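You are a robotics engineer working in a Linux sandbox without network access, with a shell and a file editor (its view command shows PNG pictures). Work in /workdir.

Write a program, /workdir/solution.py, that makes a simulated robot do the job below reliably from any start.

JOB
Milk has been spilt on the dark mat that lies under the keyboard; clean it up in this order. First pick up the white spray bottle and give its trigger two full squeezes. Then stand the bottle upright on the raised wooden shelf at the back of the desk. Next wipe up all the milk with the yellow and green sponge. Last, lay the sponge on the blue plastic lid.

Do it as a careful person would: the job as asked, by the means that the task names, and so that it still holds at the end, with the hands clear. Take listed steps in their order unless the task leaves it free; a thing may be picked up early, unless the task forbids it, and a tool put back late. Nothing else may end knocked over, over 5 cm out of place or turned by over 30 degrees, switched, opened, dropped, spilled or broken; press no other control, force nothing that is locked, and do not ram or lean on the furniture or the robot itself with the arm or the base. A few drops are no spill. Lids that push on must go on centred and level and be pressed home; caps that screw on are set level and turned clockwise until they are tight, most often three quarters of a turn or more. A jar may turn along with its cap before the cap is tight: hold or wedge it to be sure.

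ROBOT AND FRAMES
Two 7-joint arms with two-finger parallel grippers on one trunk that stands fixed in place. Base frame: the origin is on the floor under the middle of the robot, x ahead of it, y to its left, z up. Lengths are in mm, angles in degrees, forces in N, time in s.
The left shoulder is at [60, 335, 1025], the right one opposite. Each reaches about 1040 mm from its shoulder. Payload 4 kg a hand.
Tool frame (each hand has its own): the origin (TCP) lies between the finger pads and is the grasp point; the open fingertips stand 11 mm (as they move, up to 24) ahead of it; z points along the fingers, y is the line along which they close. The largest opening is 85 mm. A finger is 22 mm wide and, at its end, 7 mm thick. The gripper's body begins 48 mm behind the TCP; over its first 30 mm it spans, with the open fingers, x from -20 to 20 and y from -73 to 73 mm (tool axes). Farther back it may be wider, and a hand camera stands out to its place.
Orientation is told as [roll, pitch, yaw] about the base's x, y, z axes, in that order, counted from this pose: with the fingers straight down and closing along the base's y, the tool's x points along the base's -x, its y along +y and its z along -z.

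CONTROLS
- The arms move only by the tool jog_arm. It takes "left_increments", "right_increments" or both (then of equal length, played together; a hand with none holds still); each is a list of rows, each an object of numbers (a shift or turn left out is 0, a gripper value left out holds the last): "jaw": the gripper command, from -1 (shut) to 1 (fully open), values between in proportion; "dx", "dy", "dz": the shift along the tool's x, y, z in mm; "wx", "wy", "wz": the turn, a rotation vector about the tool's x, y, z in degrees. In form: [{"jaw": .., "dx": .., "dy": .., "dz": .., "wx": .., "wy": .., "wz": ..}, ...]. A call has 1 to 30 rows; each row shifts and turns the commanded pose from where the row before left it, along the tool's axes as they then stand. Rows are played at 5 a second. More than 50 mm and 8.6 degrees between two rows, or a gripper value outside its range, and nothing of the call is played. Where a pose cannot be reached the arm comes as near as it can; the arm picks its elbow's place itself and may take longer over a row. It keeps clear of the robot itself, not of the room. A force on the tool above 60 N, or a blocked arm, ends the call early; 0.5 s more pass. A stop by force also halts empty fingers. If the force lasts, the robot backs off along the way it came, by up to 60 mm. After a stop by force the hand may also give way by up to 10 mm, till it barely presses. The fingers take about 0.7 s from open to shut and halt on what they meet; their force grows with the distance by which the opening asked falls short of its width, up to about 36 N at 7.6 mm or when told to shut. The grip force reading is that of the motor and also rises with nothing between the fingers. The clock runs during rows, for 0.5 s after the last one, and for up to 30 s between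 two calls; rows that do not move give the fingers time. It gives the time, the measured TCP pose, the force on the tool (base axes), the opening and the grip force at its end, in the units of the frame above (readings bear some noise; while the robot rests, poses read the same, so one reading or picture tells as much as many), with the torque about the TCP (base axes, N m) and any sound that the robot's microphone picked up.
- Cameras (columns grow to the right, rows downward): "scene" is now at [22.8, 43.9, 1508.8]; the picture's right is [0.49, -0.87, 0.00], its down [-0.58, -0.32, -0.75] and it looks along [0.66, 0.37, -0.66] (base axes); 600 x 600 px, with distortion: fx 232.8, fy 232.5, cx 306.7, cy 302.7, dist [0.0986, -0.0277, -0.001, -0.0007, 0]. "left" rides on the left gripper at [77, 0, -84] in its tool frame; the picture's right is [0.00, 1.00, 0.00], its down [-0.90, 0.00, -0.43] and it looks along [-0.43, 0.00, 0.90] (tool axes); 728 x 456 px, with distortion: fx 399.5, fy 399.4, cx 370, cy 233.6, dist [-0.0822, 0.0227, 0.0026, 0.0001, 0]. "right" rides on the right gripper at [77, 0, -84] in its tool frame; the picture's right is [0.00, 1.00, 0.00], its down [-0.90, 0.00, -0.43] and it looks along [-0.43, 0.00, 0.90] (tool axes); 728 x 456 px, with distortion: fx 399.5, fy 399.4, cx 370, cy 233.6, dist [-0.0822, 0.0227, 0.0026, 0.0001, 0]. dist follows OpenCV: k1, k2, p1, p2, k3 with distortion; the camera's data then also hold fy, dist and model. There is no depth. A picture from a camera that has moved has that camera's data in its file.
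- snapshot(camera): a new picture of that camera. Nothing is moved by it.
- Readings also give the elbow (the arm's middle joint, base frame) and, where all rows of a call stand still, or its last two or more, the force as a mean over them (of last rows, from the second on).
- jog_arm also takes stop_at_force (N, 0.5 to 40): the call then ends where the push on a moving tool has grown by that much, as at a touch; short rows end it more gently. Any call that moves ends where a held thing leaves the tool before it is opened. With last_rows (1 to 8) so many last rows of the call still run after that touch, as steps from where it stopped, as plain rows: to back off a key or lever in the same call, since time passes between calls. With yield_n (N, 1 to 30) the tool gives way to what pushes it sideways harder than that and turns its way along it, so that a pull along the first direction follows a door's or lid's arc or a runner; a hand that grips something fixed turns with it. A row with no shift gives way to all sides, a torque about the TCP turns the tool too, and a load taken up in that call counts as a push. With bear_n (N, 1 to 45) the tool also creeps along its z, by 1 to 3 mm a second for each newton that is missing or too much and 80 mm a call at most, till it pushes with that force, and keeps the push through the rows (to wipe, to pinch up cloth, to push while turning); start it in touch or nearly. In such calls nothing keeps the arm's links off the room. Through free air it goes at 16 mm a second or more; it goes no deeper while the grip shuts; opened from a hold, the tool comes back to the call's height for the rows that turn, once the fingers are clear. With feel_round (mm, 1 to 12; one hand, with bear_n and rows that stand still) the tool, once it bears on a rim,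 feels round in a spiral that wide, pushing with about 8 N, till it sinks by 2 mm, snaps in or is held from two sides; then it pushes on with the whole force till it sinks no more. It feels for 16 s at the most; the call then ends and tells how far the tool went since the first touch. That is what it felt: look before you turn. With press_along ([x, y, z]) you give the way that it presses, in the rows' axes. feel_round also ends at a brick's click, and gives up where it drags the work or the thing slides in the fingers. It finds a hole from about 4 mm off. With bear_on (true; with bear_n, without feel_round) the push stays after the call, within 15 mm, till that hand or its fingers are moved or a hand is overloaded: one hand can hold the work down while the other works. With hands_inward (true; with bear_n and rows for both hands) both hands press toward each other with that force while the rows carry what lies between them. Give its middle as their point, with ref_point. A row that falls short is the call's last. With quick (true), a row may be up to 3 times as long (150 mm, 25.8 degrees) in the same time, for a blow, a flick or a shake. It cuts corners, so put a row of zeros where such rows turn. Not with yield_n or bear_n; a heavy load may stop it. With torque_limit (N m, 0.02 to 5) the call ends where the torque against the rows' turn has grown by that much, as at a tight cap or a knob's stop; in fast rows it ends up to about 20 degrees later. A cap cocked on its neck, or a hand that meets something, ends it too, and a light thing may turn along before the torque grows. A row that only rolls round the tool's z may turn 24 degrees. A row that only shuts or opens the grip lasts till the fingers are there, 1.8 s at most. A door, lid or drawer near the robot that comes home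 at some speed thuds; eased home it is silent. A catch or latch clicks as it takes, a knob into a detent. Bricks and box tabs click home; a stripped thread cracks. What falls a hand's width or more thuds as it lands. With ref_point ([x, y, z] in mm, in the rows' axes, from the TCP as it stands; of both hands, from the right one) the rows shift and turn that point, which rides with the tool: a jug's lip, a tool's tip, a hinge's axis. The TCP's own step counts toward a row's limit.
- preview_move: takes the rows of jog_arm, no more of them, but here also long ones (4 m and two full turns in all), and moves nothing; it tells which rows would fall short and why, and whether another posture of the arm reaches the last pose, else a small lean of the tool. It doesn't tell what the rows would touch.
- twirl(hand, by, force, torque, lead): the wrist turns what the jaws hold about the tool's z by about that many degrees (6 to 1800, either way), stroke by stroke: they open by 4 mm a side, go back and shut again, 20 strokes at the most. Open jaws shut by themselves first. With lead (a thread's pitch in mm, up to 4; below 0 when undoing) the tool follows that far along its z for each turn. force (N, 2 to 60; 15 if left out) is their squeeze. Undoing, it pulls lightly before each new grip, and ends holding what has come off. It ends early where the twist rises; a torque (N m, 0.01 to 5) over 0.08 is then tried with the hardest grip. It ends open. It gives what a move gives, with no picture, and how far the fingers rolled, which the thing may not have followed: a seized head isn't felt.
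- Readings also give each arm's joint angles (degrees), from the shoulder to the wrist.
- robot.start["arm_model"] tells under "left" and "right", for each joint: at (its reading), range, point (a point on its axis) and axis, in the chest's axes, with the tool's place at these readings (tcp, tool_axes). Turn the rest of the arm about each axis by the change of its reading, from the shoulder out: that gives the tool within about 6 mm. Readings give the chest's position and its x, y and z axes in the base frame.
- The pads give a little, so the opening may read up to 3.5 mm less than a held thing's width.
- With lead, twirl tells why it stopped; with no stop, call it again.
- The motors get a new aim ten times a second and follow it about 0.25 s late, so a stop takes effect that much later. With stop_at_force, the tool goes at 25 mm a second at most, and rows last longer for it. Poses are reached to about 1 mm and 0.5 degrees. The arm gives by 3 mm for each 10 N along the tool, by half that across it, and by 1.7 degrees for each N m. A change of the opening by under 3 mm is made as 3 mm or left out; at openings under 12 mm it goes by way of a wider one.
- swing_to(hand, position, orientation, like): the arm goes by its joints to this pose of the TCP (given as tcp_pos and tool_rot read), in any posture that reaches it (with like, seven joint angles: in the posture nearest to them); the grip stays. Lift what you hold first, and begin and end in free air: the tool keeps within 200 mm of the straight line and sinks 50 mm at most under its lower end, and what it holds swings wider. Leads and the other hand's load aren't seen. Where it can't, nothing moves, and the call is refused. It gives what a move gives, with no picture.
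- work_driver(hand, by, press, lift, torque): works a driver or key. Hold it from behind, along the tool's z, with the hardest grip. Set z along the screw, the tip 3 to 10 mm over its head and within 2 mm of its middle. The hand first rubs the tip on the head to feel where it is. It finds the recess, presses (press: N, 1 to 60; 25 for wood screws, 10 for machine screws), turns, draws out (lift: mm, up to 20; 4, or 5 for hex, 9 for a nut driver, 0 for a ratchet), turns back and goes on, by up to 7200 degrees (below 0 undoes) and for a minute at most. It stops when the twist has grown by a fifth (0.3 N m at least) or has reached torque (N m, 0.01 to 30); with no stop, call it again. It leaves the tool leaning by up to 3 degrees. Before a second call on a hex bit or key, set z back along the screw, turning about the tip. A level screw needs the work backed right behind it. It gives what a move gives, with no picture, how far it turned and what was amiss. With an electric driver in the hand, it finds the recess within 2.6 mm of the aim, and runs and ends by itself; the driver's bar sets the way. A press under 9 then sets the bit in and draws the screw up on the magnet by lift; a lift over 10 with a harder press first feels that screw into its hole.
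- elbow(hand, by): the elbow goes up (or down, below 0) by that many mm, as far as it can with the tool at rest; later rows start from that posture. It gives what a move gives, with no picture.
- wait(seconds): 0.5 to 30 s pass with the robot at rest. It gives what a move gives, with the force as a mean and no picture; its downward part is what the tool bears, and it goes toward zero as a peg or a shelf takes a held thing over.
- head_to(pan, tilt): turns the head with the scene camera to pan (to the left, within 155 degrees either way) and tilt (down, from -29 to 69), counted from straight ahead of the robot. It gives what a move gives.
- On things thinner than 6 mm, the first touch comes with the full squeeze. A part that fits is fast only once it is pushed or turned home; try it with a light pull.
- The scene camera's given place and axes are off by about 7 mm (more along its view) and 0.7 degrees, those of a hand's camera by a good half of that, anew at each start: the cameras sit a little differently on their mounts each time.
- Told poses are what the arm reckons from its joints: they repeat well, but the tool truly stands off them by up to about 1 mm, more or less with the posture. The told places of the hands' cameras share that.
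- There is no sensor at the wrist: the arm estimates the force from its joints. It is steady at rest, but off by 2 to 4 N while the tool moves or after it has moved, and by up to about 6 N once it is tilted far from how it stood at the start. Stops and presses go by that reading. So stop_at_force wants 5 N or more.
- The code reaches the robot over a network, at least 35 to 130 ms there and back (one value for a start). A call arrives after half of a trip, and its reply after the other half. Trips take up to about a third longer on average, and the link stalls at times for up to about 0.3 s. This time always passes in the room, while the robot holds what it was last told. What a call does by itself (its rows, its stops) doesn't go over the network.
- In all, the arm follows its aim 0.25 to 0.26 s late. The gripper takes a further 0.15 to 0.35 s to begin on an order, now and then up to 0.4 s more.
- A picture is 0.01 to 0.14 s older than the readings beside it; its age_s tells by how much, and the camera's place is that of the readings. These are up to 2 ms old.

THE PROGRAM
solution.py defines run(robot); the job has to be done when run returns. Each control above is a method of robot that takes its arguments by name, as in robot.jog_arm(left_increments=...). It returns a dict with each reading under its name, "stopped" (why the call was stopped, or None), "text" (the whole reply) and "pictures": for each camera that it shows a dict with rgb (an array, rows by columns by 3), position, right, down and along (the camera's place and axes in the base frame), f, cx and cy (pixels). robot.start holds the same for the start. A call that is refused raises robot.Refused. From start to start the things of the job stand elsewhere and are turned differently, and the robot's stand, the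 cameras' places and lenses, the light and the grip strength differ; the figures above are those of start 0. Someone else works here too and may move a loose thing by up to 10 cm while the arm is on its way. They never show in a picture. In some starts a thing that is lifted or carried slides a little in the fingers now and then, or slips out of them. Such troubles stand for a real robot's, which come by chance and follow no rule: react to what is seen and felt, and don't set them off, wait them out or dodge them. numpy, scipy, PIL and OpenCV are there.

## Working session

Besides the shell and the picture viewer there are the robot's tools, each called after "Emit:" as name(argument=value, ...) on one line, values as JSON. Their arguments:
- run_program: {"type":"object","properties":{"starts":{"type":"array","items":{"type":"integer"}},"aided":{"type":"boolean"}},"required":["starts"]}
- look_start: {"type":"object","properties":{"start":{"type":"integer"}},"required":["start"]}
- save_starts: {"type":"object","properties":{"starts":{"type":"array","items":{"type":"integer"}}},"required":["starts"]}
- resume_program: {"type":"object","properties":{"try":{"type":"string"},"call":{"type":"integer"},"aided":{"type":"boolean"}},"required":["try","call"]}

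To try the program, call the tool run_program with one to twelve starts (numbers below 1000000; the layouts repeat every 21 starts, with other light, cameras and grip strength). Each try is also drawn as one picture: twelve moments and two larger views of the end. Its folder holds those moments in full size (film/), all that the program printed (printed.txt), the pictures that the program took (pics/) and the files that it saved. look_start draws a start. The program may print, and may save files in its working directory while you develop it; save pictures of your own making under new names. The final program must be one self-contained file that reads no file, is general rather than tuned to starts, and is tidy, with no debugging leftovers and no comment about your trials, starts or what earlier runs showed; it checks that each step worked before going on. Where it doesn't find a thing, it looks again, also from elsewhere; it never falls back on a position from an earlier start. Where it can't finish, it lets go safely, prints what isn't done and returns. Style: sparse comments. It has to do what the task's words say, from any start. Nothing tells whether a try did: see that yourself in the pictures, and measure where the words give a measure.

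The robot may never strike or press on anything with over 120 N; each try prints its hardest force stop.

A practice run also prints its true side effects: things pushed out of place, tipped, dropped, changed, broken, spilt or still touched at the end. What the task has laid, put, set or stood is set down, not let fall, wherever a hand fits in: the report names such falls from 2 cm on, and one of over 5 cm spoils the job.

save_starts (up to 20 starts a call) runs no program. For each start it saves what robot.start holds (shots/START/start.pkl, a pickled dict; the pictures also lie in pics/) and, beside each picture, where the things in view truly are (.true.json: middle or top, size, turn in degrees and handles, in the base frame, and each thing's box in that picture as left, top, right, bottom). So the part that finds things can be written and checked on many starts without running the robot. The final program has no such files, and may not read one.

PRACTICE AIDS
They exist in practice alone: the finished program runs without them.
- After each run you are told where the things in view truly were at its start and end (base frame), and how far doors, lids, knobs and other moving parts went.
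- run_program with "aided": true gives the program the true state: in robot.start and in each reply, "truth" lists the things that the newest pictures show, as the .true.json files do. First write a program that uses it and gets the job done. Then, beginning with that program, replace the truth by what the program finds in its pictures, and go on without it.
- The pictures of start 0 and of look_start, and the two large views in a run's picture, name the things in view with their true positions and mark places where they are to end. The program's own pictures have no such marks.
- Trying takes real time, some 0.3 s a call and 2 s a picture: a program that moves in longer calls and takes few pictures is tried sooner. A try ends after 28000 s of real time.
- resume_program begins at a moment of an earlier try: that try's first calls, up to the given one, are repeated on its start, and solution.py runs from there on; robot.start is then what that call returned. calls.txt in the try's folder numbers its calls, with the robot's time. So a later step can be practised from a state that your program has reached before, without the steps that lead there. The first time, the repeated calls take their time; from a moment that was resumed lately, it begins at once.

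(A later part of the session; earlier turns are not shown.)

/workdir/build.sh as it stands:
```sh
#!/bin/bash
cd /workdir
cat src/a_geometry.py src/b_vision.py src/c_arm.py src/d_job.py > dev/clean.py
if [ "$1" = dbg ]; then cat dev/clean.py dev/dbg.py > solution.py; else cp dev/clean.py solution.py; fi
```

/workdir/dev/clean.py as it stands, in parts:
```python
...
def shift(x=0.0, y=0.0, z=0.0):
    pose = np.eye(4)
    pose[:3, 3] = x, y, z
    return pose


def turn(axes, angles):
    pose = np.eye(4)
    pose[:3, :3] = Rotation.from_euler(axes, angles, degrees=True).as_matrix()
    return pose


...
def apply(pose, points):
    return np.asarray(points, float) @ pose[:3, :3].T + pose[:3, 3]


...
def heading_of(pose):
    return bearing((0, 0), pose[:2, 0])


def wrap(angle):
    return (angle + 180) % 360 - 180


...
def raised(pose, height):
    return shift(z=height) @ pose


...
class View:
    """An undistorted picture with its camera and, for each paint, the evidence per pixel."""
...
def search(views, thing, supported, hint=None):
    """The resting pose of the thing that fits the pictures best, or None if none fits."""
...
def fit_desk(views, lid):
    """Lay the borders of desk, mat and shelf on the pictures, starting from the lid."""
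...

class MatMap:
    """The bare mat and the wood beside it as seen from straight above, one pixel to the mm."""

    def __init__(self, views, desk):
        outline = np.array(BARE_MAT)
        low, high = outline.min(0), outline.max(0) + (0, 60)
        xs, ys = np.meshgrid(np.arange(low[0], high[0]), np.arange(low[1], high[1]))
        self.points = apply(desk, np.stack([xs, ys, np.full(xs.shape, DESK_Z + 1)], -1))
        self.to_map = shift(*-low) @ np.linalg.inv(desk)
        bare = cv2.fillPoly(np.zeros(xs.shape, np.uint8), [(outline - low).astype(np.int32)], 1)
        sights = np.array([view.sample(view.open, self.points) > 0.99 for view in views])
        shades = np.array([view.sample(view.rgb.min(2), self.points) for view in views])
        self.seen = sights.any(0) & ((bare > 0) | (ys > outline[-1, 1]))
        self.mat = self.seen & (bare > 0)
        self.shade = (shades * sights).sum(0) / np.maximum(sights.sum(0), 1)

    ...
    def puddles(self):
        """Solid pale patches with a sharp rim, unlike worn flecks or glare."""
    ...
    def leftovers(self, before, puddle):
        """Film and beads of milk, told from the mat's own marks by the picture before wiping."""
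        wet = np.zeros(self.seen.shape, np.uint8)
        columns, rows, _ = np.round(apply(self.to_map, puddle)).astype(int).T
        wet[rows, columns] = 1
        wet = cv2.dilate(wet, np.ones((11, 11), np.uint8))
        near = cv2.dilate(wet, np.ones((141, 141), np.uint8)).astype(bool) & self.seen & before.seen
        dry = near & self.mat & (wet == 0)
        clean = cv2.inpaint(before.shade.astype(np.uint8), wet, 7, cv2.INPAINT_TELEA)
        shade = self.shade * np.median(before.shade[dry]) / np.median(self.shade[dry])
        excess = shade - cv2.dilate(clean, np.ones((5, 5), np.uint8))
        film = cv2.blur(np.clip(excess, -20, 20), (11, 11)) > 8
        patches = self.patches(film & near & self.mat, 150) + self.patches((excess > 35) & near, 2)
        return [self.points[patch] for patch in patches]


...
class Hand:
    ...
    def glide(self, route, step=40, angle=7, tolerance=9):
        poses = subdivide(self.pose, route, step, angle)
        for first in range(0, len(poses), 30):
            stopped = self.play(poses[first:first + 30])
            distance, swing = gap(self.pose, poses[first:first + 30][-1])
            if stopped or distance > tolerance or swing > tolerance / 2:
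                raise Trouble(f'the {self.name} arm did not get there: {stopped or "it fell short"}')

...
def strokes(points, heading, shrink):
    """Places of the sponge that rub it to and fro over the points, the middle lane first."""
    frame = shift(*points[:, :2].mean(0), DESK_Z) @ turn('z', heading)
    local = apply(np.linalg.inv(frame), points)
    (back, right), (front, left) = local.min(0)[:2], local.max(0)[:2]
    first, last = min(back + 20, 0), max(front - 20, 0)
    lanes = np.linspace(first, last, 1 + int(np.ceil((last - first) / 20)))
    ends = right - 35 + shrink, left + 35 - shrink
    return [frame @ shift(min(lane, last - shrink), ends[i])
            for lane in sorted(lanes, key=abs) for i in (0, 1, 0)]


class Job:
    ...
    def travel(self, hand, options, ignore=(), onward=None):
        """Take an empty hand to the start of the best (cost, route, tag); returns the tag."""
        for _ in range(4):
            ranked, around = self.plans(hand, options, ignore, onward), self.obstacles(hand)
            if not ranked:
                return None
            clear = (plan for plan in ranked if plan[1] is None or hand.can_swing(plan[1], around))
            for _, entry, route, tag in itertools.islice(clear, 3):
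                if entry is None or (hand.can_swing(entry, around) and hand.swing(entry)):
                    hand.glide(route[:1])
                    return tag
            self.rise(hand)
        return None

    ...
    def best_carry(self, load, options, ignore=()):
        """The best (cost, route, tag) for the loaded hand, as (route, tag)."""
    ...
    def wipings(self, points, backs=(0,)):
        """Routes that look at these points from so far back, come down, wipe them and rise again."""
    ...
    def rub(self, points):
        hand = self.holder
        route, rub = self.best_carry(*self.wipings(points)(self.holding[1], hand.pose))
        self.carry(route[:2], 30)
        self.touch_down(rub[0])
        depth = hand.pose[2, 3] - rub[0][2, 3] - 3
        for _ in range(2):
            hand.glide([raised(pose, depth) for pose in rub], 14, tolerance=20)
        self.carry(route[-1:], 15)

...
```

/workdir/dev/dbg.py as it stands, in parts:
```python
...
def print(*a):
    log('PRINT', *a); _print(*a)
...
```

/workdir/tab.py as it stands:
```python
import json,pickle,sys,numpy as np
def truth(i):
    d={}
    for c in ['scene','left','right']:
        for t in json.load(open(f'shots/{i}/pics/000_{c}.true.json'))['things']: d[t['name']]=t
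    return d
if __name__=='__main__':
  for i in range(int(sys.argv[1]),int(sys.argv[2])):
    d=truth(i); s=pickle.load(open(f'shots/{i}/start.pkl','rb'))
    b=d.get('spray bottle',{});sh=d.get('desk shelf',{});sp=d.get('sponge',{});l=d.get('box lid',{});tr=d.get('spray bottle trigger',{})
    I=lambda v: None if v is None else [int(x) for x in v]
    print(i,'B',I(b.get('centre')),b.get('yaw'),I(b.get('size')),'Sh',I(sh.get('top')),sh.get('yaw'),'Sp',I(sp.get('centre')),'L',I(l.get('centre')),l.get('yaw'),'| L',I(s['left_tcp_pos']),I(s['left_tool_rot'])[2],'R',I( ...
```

View /workdir/pics/m.png

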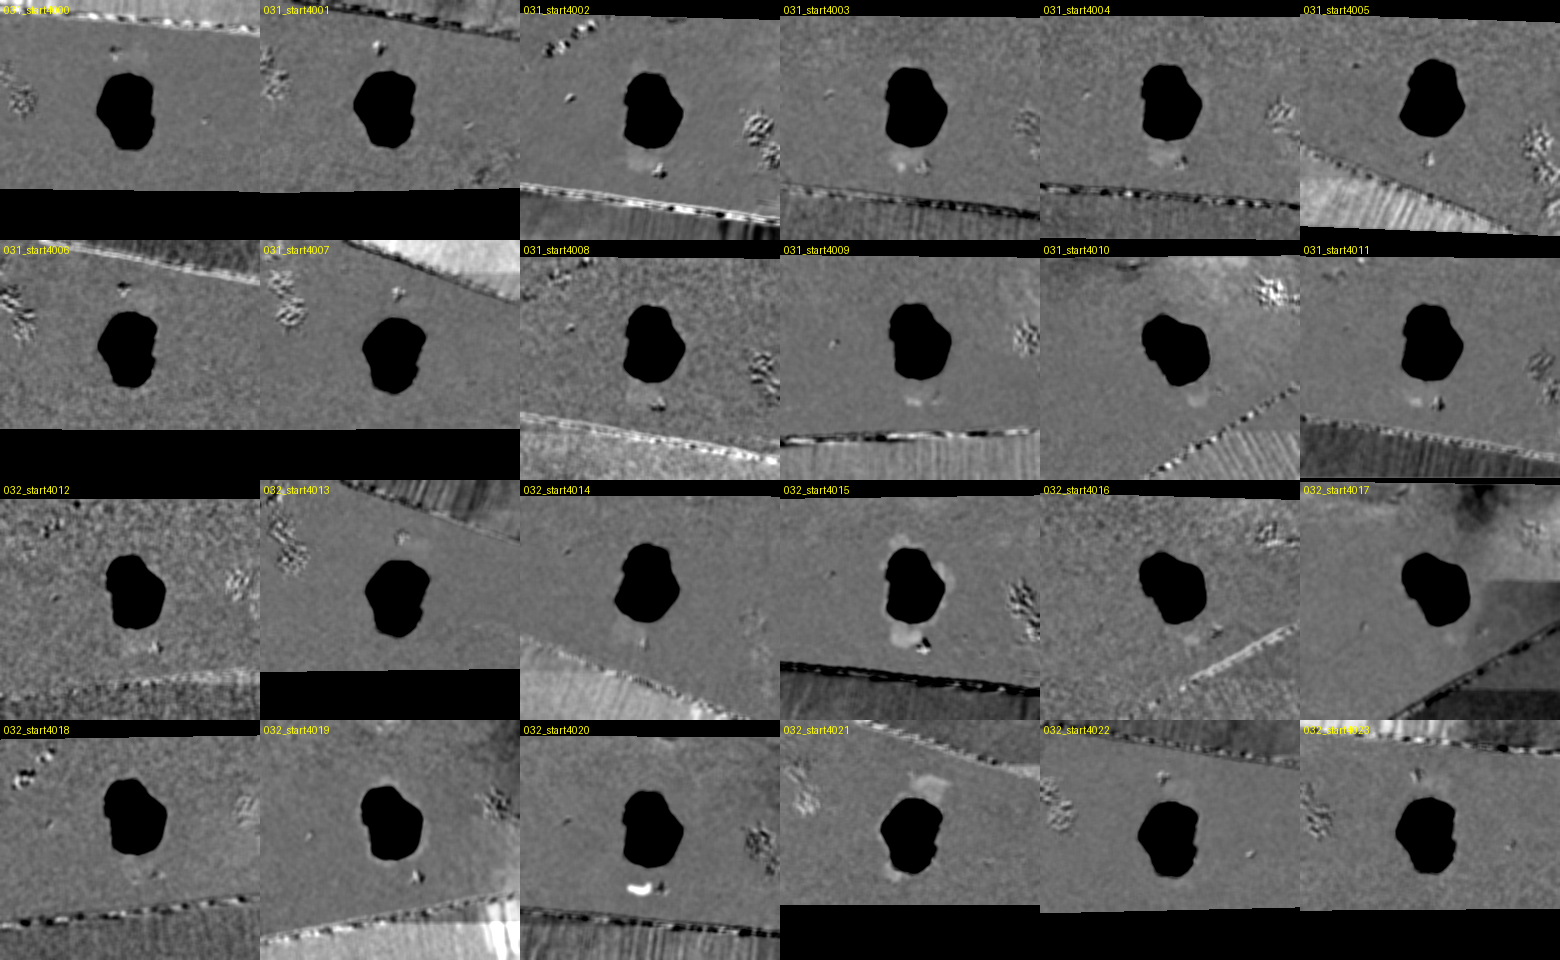

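```bash
cd /workdir; sed -n 118,134p runs/027_start3013/log.txt | cut -c1-130; sed -n 129,147p runs/027_start3009/log.txt | cut -c1-130; sed -n 296,317p src/d_job.py
```

```text
[95 170s] rub
[96 171s]    jog_a l 1   [677.5 272.1 889.1] F [1.1 0.5 0.4] w 37.1 g 6.8   |q [-27  50 -50  81  34  48  15]
[97 173s]    jog_a l 6   [711.5 159.1 774.9] F [-0.2  0.8  0.4] w 37.1 g 6.8   |q [-10  62 -40  76  41  37   3]
[97 173s] touch_down
[98 176s]    jog_a l 17 {'stop_at_force': 5}  [711.3 159.8 745.4] F [1.1 2.  3.9] w 37.4 g 7.4 STOP stopped in row 15 (left hand):
[99 183s]    jog_a l 30   [771.  253.8 742.8] F [2.5 1.3 4.4] w 37.4 g 8.5   |q [-17  70 -43  62  38  44  19]
[100 189s]    jog_a l 28   [721.2 151.5 743.1] F [2.3 2.  3.7] w 37.4 g 8.2   |q [ -7  65 -38  73  41  37   4]
[101 196s]    jog_a l 30   [769.8 251.2 741.9] F [3.7 2.3 4.6] w 37.4 g 8.7   |q [-17  71 -44  62  40  44  18]
[102 202s]    jog_a l 28   [720.6 151.  743.1] F [2.2 2.1 4.1] w 37.4 g 8.5   |q [ -8  66 -39  73  42  36   3]
[103 204s]    jog_a l 4   [719.7 149.2 790. ] F [0.5 0.6 0.4] w 37.1 g 6.5   |q [ -8  62 -41  72  39  42   5]
[104 206s]    jog_a l 8   [604.2 332.4 888.8] F [0.5 0.5 2. ] w 37.1 g 7.2   |q [-41  45 -55  96  34  42  19]
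[106 208s]    snap left trigger -0.0
[107 209s]    jog_a l 2   [643.2 301.9 890.1] F [1.1 0.8 0.4] w 37.1 g 6.9   |q [-34  48 -52  88  34  45  17]
[109 210s]    snap left trigger -0.0
[110 212s]    jog_a l 2   [681.9 268.3 888.4] F [1.8 0.9 0.2] w 37.1 g 6.7   |q [-26  51 -50  80  34  49  16]
[112 213s]    snap left trigger -0.0
[112 213s] leftovers []
[106 190s] rub
[107 192s]    jog_a r 1   [ 227.8 -773.3  830.9] F [-0.7  1.4  0. ] w 38.5 g 6.0   |q [ -24   57   38   88   12   62 -118]
[108 194s]    jog_a r 7   [  53.6 -757.7  774.8] F [0.3 1.6 0.9] w 38.5 g 6.1   |q [ -33   58   43  113   17   29 -117]
[108 194s] touch_down
[109 197s]    jog_a r 17 {'stop_at_force': 5}  [  52.7 -758.   741.7] F [0.6 2.  3.7] w 38.9 g 7.0 STOP stopped in row 16 (right h
[110 204s]    jog_a r 30   [  70.3 -860.   740.3] F [-1.   4.8  4.3] w 38.9 g 6.9   |q [ -42   67   39   91   14   39 -112]
[111 210s]    jog_a r 30   [  80.  -808.9  739. ] F [ 1.1 -0.9  6.6] w 39.2 g 8.1   |q [ -36   64   40  101   14   33 -117]
[112 212s]    jog_a r 4   [  63.4 -755.   739.3] F [ 1.1 -1.   6.1] w 39.2 g 8.0   |q [ -32   64   42  112   14   27 -118]
[113 218s]    jog_a r 30   [  68.  -856.5  738.3] F [-0.7  5.3  6.8] w 39.2 g 8.7   |q [ -42   66   39   92   14   39 -112]
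[114 225s]    jog_a r 30   [  81.3 -809.7  738.7] F [ 1.  -2.1  6.1] w 39.2 g 8.5   |q [ -36   65   40  101   14   33 -117]
[115 226s]    jog_a r 4   [  63.9 -754.4  738.7] F [ 1.3 -1.4  6.6] w 39.2 g 8.0   |q [ -32   64   42  112   14   27 -119]
[116 228s]    jog_a r 4   [  62.1 -752.6  791.2] F [ 1.3  2.  -0.9] w 38.5 g 5.9   |q [ -31   56   44  113   17   32 -116]
[117 230s]    jog_a r 9   [ 320.2 -746.7  829.9] F [-0.3  1.7 -0.6] w 38.5 g 6.0   |q [ -19   61   37   75    7   74 -122]
[119 231s]    snap right trigger -0.0
[120 232s]    jog_a r 2   [ 273.  -760.6  831.6] F [ 0.9  2.  -0.2] w 38.5 g 5.9   |q [ -21   59   38   82    9   68 -120]
[122 233s]    snap right trigger -0.0
[123 234s]    jog_a r 2   [ 223.2 -774.5  831. ] F [ 0.9  2.1 -0.1] w 38.5 g 6.2   |q [ -24   57   40   88   10   61 -117]
[125 235s]    snap right trigger -0.0
[125 235s] leftovers []
    # ------------------------------------------------------------ taking and leaving

    def still_held(self):
        """Whether anything is between the fingers; their force dips for a moment when a load slides."""
        hand, grasp = self.holder, self.holding[1]
        for looks_left in (2, 1, 0):
            if hand.width > grasp.shut + 10 or (hand.width > 10 and hand.grip > 2.5):
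                return True
            if looks_left:
                self.readings.update(self.robot.wait(seconds=0.7))
        return False

    def carry(self, route, step=20):
        """Move the load along a route, making sure of it after each leg."""
        thing, grasp = self.holding
        for pose in route:
            self.holder.glide([pose], step, 5)
            self.where[thing.name] = pose @ np.linalg.inv(grasp.held)
            if not self.still_held():
                raise Trouble(f'the {thing.name} is not in the hand')

    def approach(self, thing, grasp):
```

```bash
cd /workdir; cat > dev/cachemaps.py <<'E'
import glob, json, sys, pickle, numpy as np, cv2, os
from PIL import Image
from multiprocessing import Pool
import importlib.util
spec=importlib.util.spec_from_file_location('s','/workdir/dev/final2.py'); S=importlib.util.module_from_spec(spec); spec.loader.exec_module(S)
def load(p):
    d=json.load(open(p[:-4]+'.json')); d['rgb']=np.array(Image.open(p).convert('RGB')); return d
def one(r):
    ps=sorted(glob.glob(f'{r}/pics/*.png'))
    pos=[np.array(json.load(open(p[:-4]+'.json'))['position']) for p in ps]
    ks=[k for k in range(len(ps)-7) if np.linalg.norm(pos[k]-pos[-8])<6 and np.linalg.norm(pos[k+2]-pos[-6])<6]
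    views=[S.View(load(p)) for p in ps[:3]]
    lid=S.search(views,S.LID,lambda pose,h:h==S.DESK_Z); desk=None if lid is None else S.fit_desk(views,lid)
    if desk is None:
        views=[S.View(load(p)) for p in ps[3:6]]
        lid=S.search(views,S.LID,lambda pose,h:h==S.DESK_Z); desk=S.fit_desk(views,lid)
    return r,(desk,[ps[k:k+3] for k in ks])
if __name__=='__main__':
    rs=sorted(sum([glob.glob(f'/workdir/runs/{t}*') for t in sys.argv[1:]],[]))
    old=pickle.load(open('/workdir/dev/maps.pkl','rb')) if os.path.exists('/workdir/dev/maps.pkl') else {}
    with Pool(4) as p: old.update(dict(p.map(one,rs)))
    pickle.dump(old,open('/workdir/dev/maps.pkl','wb')); print(len(old))
E
python3 dev/cachemaps.py 031 032
cat > dev/lefttest.py <<'E'
import glob, json, sys, pickle, numpy as np, cv2, os
from PIL import Image
import importlib.util
spec=importlib.util.spec_from_file_location('s','/workdir/dev/clean.py'); S=importlib.util.module_from_spec(spec); spec.loader.exec_module(S)
def view(p):
    d=json.load(open(p[:-4]+'.json')); d['rgb']=np.array(Image.open(p).convert('RGB')); w=S.View(d)
    sp=(w.paint['green']|w.paint['yellow']); sp[:120]=0
    sp=cv2.morphologyEx(sp.astype(np.uint8),cv2.MORPH_OPEN,np.ones((7,7),np.uint8))
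    cut=np.argmax(sp[:,250:480].any(1)) if sp[:,250:480].any() else 200
    w.open[cut-14:,190:550]=False; w.open[300:]=False
    return w
for r,(desk,sets) in sorted(pickle.load(open('/workdir/dev/maps.pkl','rb')).items()):
    if len(sys.argv)>1 and not any(a in r for a in sys.argv[1:]): continue
    maps=[S.MatMap([view(p) for p in ps],desk) for ps in sets]
    pud=maps[0].puddles()
    out=[]
    for m in maps[1:]:
        out.append([(len(p),tuple(np.round(S.apply(np.linalg.inv(desk),p.mean(0))-S.apply(np.linalg.inv(desk),pud[0].mean(0)))[:2].astype(int).tolist())) for p in m.leftovers(maps[0],pud[0])])
    print(r[-13:],len(pud),out)
E
python3 dev/lefttest.py
```

```text
24
031_start4000 1 [[]]
031_start4001 1 [[]]
031_start4002 1 [[]]
031_start4003 1 [[]]
031_start4004 1 [[]]
031_start4005 1 [[]]
031_start4006 1 [[]]
031_start4007 1 [[]]
031_start4008 1 [[]]
031_start4009 1 [[]]
031_start4010 1 [[]]
031_start4011 1 [[]]
032_start4012 1 [[]]
032_start4013 1 [[]]
032_start4014 1 [[]]
032_start4015 1 [[]]
032_start4016 1 [[]]
032_start4017 1 [[]]
032_start4018 1 [[]]
032_start4019 1 [[]]
032_start4020 1 [[(15, (5, 61))], []]
032_start4021 1 [[]]
032_start4022 1 [[]]
032_start4023 1 [[]]
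```

```bash
cd /workdir; cp -r src dev/src_final2; python3 - <<'E'
from dev.ed import *
sub(B,'''class MatMap:
''','''def exposure(model, shade, where):
    """The factor that makes a map as bright as the model in these places, glare apart."""
    where = where & (model < 100)
    return (model[where].sum() + 1) / (shade[where].sum() + 1)


class MatMap:
''')
sub(B,'''        self.seen = sights.any(0) &''','''        for shade, sight in zip(shades[1:], sights[1:]):
            shade *= exposure(shades[0], shade, sight & sights[0] & (bare > 0))
        self.seen = sights.any(0) &''')
sub(B,'''        shade = self.shade * np.median(before.shade[dry]) / np.median(self.shade[dry])
        excess = shade - cv2.dilate(clean, np.ones((5, 5), np.uint8))
        film = cv2.blur(np.clip(excess, -20, 20), (11, 11)) > 8
        patches = self.patches(film & near & self.mat, 150) + self.patches((excess > 35) & near, 2)
''','''        shade = self.shade * exposure(before.shade, self.shade, dry)
        excess = shade - cv2.dilate(clean, np.ones((5, 5), np.uint8))
        film = cv2.blur(np.clip(excess, -20, 20), (7, 7)) > np.where(wet, 9, 1 + 0.05 * clean)
        patches = self.patches(film & near & self.mat, 40) + self.patches((excess > 35) & near, 2)
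''')
E
./build.sh; python3 dev/lefttest.py
```

```text
031_start4000 1 [[]]
031_start4001 1 [[]]
031_start4002 1 [[]]
031_start4003 1 [[]]
031_start4004 1 [[]]
031_start4005 1 [[]]
031_start4006 1 [[]]
031_start4007 1 [[]]
031_start4008 1 [[]]
031_start4009 1 [[]]
031_start4010 1 [[(56, (-17, 14))]]
031_start4011 1 [[]]
032_start4012 1 [[]]
032_start4013 1 [[]]
032_start4014 1 [[]]
032_start4015 1 [[]]
032_start4016 1 [[]]
032_start4017 1 [[]]
032_start4018 1 [[]]
032_start4019 1 [[]]
032_start4020 1 [[(84, (5, 61)), (18, (5, 61))], [(160, (5, 60))]]
032_start4021 1 [[]]
032_start4022 1 [[]]
032_start4023 1 [[]]
```

```bash
cd /workdir; for t in "0.25, 0.08" "0.18, 0.05"; do sed -i -E "s/> (np.where\(wet, 9, 1 \+ 0.05 \* clean\)|clean \* np.where\(wet, [0-9., ]+\))/> clean * np.where(wet, $t)/" src/b_vision.py; ./build.sh; echo "== $t"; python3 dev/lefttest.py | grep -v "\[\[\]\]"; done; grep -n "film =" src/b_vision.py
```

```text
== 0.25, 0.08
032_start4020 1 [[(78, (5, 61)), (18, (5, 61))], [(149, (5, 60))]]
== 0.18, 0.05
032_start4017 1 [[(59, (6, 6))]]
032_start4020 1 [[(101, (5, 61)), (18, (5, 61))], [(189, (5, 60))]]
342:        film = cv2.blur(np.clip(excess, -20, 20), (7, 7)) > clean * np.where(wet, 0.18, 0.05)
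```

```bash
cd /workdir; sed -i -E "s/np.where\(wet, 0.18, 0.05\)/np.where(wet, 0.25, 0.06)/" src/b_vision.py; python3 - <<'E'
from dev.ed import *
sub(D,'''    """Places of the sponge that rub it to and fro over the points, the middle lane first."""''','''    """Places of the sponge that rub it to and fro well beyond the points, the middle lane first."""''')
sub(D,'''    first, last = min(back + 20, 0), max(front - 20, 0)
    lanes = np.linspace(first, last, 1 + int(np.ceil((last - first) / 20)))
''','''    first, last = min(back + 6, 0), max(front - 6, 0)
    lanes = np.linspace(first, last, 1 + int(np.ceil((last - first) / 35)))
''')
sub(D,'''        for _ in range(2):
            hand.glide([raised(pose, depth)''','''        for _ in range(4):
            hand.glide([raised(pose, depth)''')
E
./build.sh; python3 dev/lefttest.py | grep -v "\[\[\]\]"; grep -n "rub" dev/fake.py
```

```text
032_start4020 1 [[(92, (5, 61)), (18, (5, 61))], [(180, (5, 60))]]
59:    def rub(s,p): Job.rub(s,p); s.robot.log.append('rub'+s.d(s.where['sponge']))
```

```bash
cd /workdir; sed -n 1,75p dev/fake.py | cut -c1-220
```

```text
# kinematic stand-in for the robot: checks planning only
import sys,pickle,time,os,traceback
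os.environ['OMP_NUM_THREADS']='1'; os.chdir('/workdir'); sys.path.insert(0,'/workdir')
exec(open('dev/clean.py').read())
from tab import truth
cv2.setNumThreads(1)
def tbottle(t): return shift(t['centre'][0],t['centre'][1],t['centre'][2]-135)@turn('z',t['yaw'])@shift(3)
def tsponge(t):
    k=np.array(t['corners']); e1,e2=k[1]-k[0],k[2]-k[1]; e=e1 if np.linalg.norm(e1)>np.linalg.norm(e2) else e2
    return shift(t['centre'][0],t['centre'][1],705)@turn('z',bearing((0,0),e))
class Fake:
    class Refused(Exception): pass
    def __init__(s,i,seed):
        s.start=pickle.load(open(f'shots/{i}/start.pkl','rb')); s.r=dict(s.start); s.A={h:Arm(s.start['arm_model'][h],shift(*s.start['chest position'])) for h in('left','right')}
        T=truth(i); s.D=shift(*T['box lid']['centre'][:2])@turn('z',T['box lid']['yaw']); s.w={'bottle':tbottle(T['spray bottle']),'sponge':tsponge(T['sponge']),'lid':raised(s.D,705)}
        if seed:
            g=np.random.default_rng(seed*100+i); base=dict(s.w)
            while 1:
                for k in('bottle','sponge'): s.w[k]=shift(*g.uniform(-70,70,2))@base[k]@turn('z',g.uniform(0,360))
                b,p=[apply(np.linalg.inv(s.D),s.w[k][:3,3]) for k in('bottle','sponge')]
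                if -200<b[0]<215 and b[1]<-205 and p[0]>-215 and p[1]<-200 and p[1]>-400 and np.linalg.norm(b-p)>130: break
        s.n=0; s.log=[]
        if seed: s.log.append('B%s S%s'%(np.round(b[:2]),np.round(p[:2])))
    def set(s,h,q,T=None):
        T=s.A[h].forward(q[None])[0][0] if T is None else T; s.r[h+'_joint angles']=q; s.r[h+'_tcp_pos']=T[:3,3]; s.r[h+'_tool_rot']=Rotation.from_matrix((T@FINGERS_DOWN)[:3,:3]).as_euler('xyz',degrees=True)
    def jog_arm(s,stop_at_force=None,**k):
        s.n+=1; (key,rows),=k.items(); h=key.split('_')[0]; T0=T=shift(*s.r[h+'_tcp_pos'])@turn('xyz',s.r[h+'_tool_rot'])@FINGERS_DOWN; P=[]
        for r in rows:
            assert np.linalg.norm([r['dx'],r['dy'],r['dz']])<=50 and np.linalg.norm([r['wx'],r['wy'],r['wz']])<=8.6
            M=shift(r['dx'],r['dy'],r['dz']); M[:3,:3]=Rotation.from_rotvec([r['wx'],r['wy'],r['wz']],degrees=True).as_matrix(); T=T@M; P.append(T)
            if 'jaw' in r:
                w=(r['jaw']+1)*42.5; s.r[h+'_grip_width'],s.r[h+'_grip_force']=(28,30) if w<1 else (38,7) if abs(w-36)<.1 else (49,30) if abs(w-38)<.1 else (w,0)
        stop=None
        if stop_at_force==5: P[-1]=raised(P[-1],12); stop='touch'
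        q,m=s.A[h].follow(s.r[h+'_joint angles'],T0,P,Obstacles([block(shift(z=-5000),(0,0,0),(1,1,1))]),NO_LOAD,True)
        if not np.isfinite(m[0]): s.log.append('JOGFAIL')
        s.set(h,q[0],P[-1]); return dict(s.r,stopped=stop,text='click')
    def wait(s,seconds): return dict(s.r)
    def swing_to(s,hand,position,orientation,like): s.n+=1; s.set(hand,np.array(like)); return dict(s.r,stopped=None)
class J(Job):
    def find_desk(s): s.desk=s.robot.D; s.where['lid']=s.robot.w['lid']; return []
    def spot(s,views,thing):
        if thing.name not in s.where: s.where[thing.name]=s.robot.w[thing.name]
        return True
    def find_lid(s): pass
    def scene_view(s,*a): return None
    def masked(s,v): return v
    def pick(s,thing,grasps,onward):
        t=time.time(); r=Job.pick(s,thing,grasps,onward)
        if r:
            g=s.holding[1].tool; s.robot.log.append(f"{thing.name[0]}{'N' if g[2,3]>150 and g[2,3]<220 else ''}({bearing((0,0),g[:2,2]+1e-3*g[:2,0]):.0f},{np.degrees(np.arcsin(min(1,-g[2,2]))):.0f})")
        else: s.robot.log.append('nopick')
        return r
    def d(s,T): p=np.linalg.inv(s.desk)@T; return f'{p[0,3]:.0f},{p[1,3]:.0f},{heading_of(p):.0f}'
    def place(s,sp): n=s.holding[0].name; Job.place(s,sp); s.robot.log.append('>'+s.d(s.where[n]))
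    def squeeze(s,p,side):
        if not s.squeezes: B=s.where['bottle']; s.robot.log.append('ST['+s.d(B)+f' miss {wrap(heading_of(B)-bearing(s.puddles[0].mean(0),B[:3,3])):.0f}]')
        Job.squeeze(s,p,side)
    def rub(s,p): Job.rub(s,p); s.robot.log.append('rub'+s.d(s.where['sponge']))
    def rise(s,h): s.robot.log.append('RISE'); Job.rise(s,h)
class MatMap:
    def __init__(m,views,desk):
        xs,ys=np.meshgrid(np.arange(-104,-41,4),np.arange(-544,-472,4)); m.points=apply(desk,np.stack([xs,ys,xs*0+706],-1))
    def puddles(m): return [m.points.reshape(-1,3)]
    def leftovers(m,a,b): return []
Hand.view=lambda s,p=None:None
hanging_pose=lambda v,e:e
mounting_error=lambda v,t:np.zeros(3)
class View:
    def __init__(s,*a): pass
def one(a):
    r=Fake(*a); t=time.time(); job=J(r)
    try:
        for st in(job.survey,job.spray,job.shelve,job.wipe,job.lay_sponge,job.finish):
            for k in range(6):
```

```bash
cd /workdir; python3 - <<'E'
from dev.ed import *
sub('dev/fake.py',"""    def rub(s,p): Job.rub(s,p); s.robot.log.append('rub'+s.d(s.where['sponge']))""",
"""    def rub(s,p):
        rub=s.best_carry(*s.wipings(p)(s.holding[1],s.holder.pose))[1]; P=[t@np.linalg.inv(s.holding[1].held) for t in rub]
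        F=np.linalg.inv(shift(*p.mean(0))@turn('z',heading_of(P[0]))); L=apply(F,[t[:3,3] for t in P])
        Job.rub(s,p); s.robot.log.append(f'rub h{wrap(heading_of(P[0])-heading_of(s.desk)):.0f} n{len(P)//3} x{L[:,0].min():.0f}..{L[:,0].max():.0f} y{L[:,1].min():.0f}..{L[:,1].max():.0f}')""")
E
python3 dev/fake.py "[(i,0) for i in range(21)]" 2>&1 | sed -E 's/ b\(.* s\(/ s(/'
```

```text
(0, 0) 6s n94 s(0,45) rub h-94 n3 x-30..30 y-68..68 >-35,-70,-160
(1, 0) 6s n86 s(0,45) rub h-94 n3 x-30..30 y-68..68 >-35,-70,-160
(2, 0) 5s n82 s(180,70) rub h-83 n3 x-32..20 y-57..57 >-0,-70,-80
(3, 0) 5s n100 s(0,55) rub h-84 n3 x-31..19 y-56..56 >0,-35,20
(4, 0) 5s n98 s(180,55) rub h-83 n3 x-32..32 y-69..69 >-0,-35,80
(5, 0) 7s n94 s(0,70) rub h-104 n3 x-34..22 y-60..60 >0,-70,-100
(6, 0) 8s n105 s(0,55) rub h-89 n3 x-28..28 y-66..66 >-35,-70,-80
(7, 0) 5s n99 s(0,55) rub h-79 n3 x-33..21 y-59..59 >-35,-70,-80
(8, 0) 5s n96 s(0,55) rub h-84 n3 x-31..31 y-68..68 >0,-35,20
(9, 0) 5s n91 s(0,55) rub h-84 n3 x-31..31 y-68..68 >0,-35,20
(10, 0) 7s n90 s(180,55) rub h-85 n3 x-30..30 y-68..68 >-35,-70,-80
(11, 0) 4s n82 s(180,70) rub h-78 n3 x-34..22 y-59..59 >0,-70,-80
(12, 0) 6s n100 s(180,55) rub h-98 n3 x-32..32 y-69..69 >-0,-70,-140
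(13, 0) 6s n106 nopick bN(-120,2) >145,-305,100 s(180,55) rub h-98 n3 x-32..32 y-69..69 >-0,-70,-140
(14, 0) 4s n97 s(180,55) rub h-84 n3 x-31..19 y-56..56 >0,-35,20
(15, 0) 5s n100 s(180,55) rub h-84 n3 x-31..31 y-68..68 >0,-70,-140
(16, 0) 5s n94 s(180,70) rub h-78 n3 x-34..22 y-59..59 >0,-70,-80
(17, 0) 5s n98 s(180,70) rub h-83 n3 x-32..20 y-57..57 >-0,-70,-80
(18, 0) 5s n94 s(180,55) rub h-79 n3 x-33..21 y-59..59 >0,-35,20
(19, 0) 5s n93 s(0,55) rub h-93 n3 x-29..29 y-67..67 >0,-70,-140
(20, 0) 7s n94 s(0,70) rub h-104 n3 x-34..22 y-60..60 >0,-70,-100
```

```bash
cd /workdir; ./build.sh; md5sum solution.py; cp solution.py dev/final3.py; awk 'length>108' solution.py
```

```text
f9646215d5dc34a7d7222956c52ea3a6  solution.py
```

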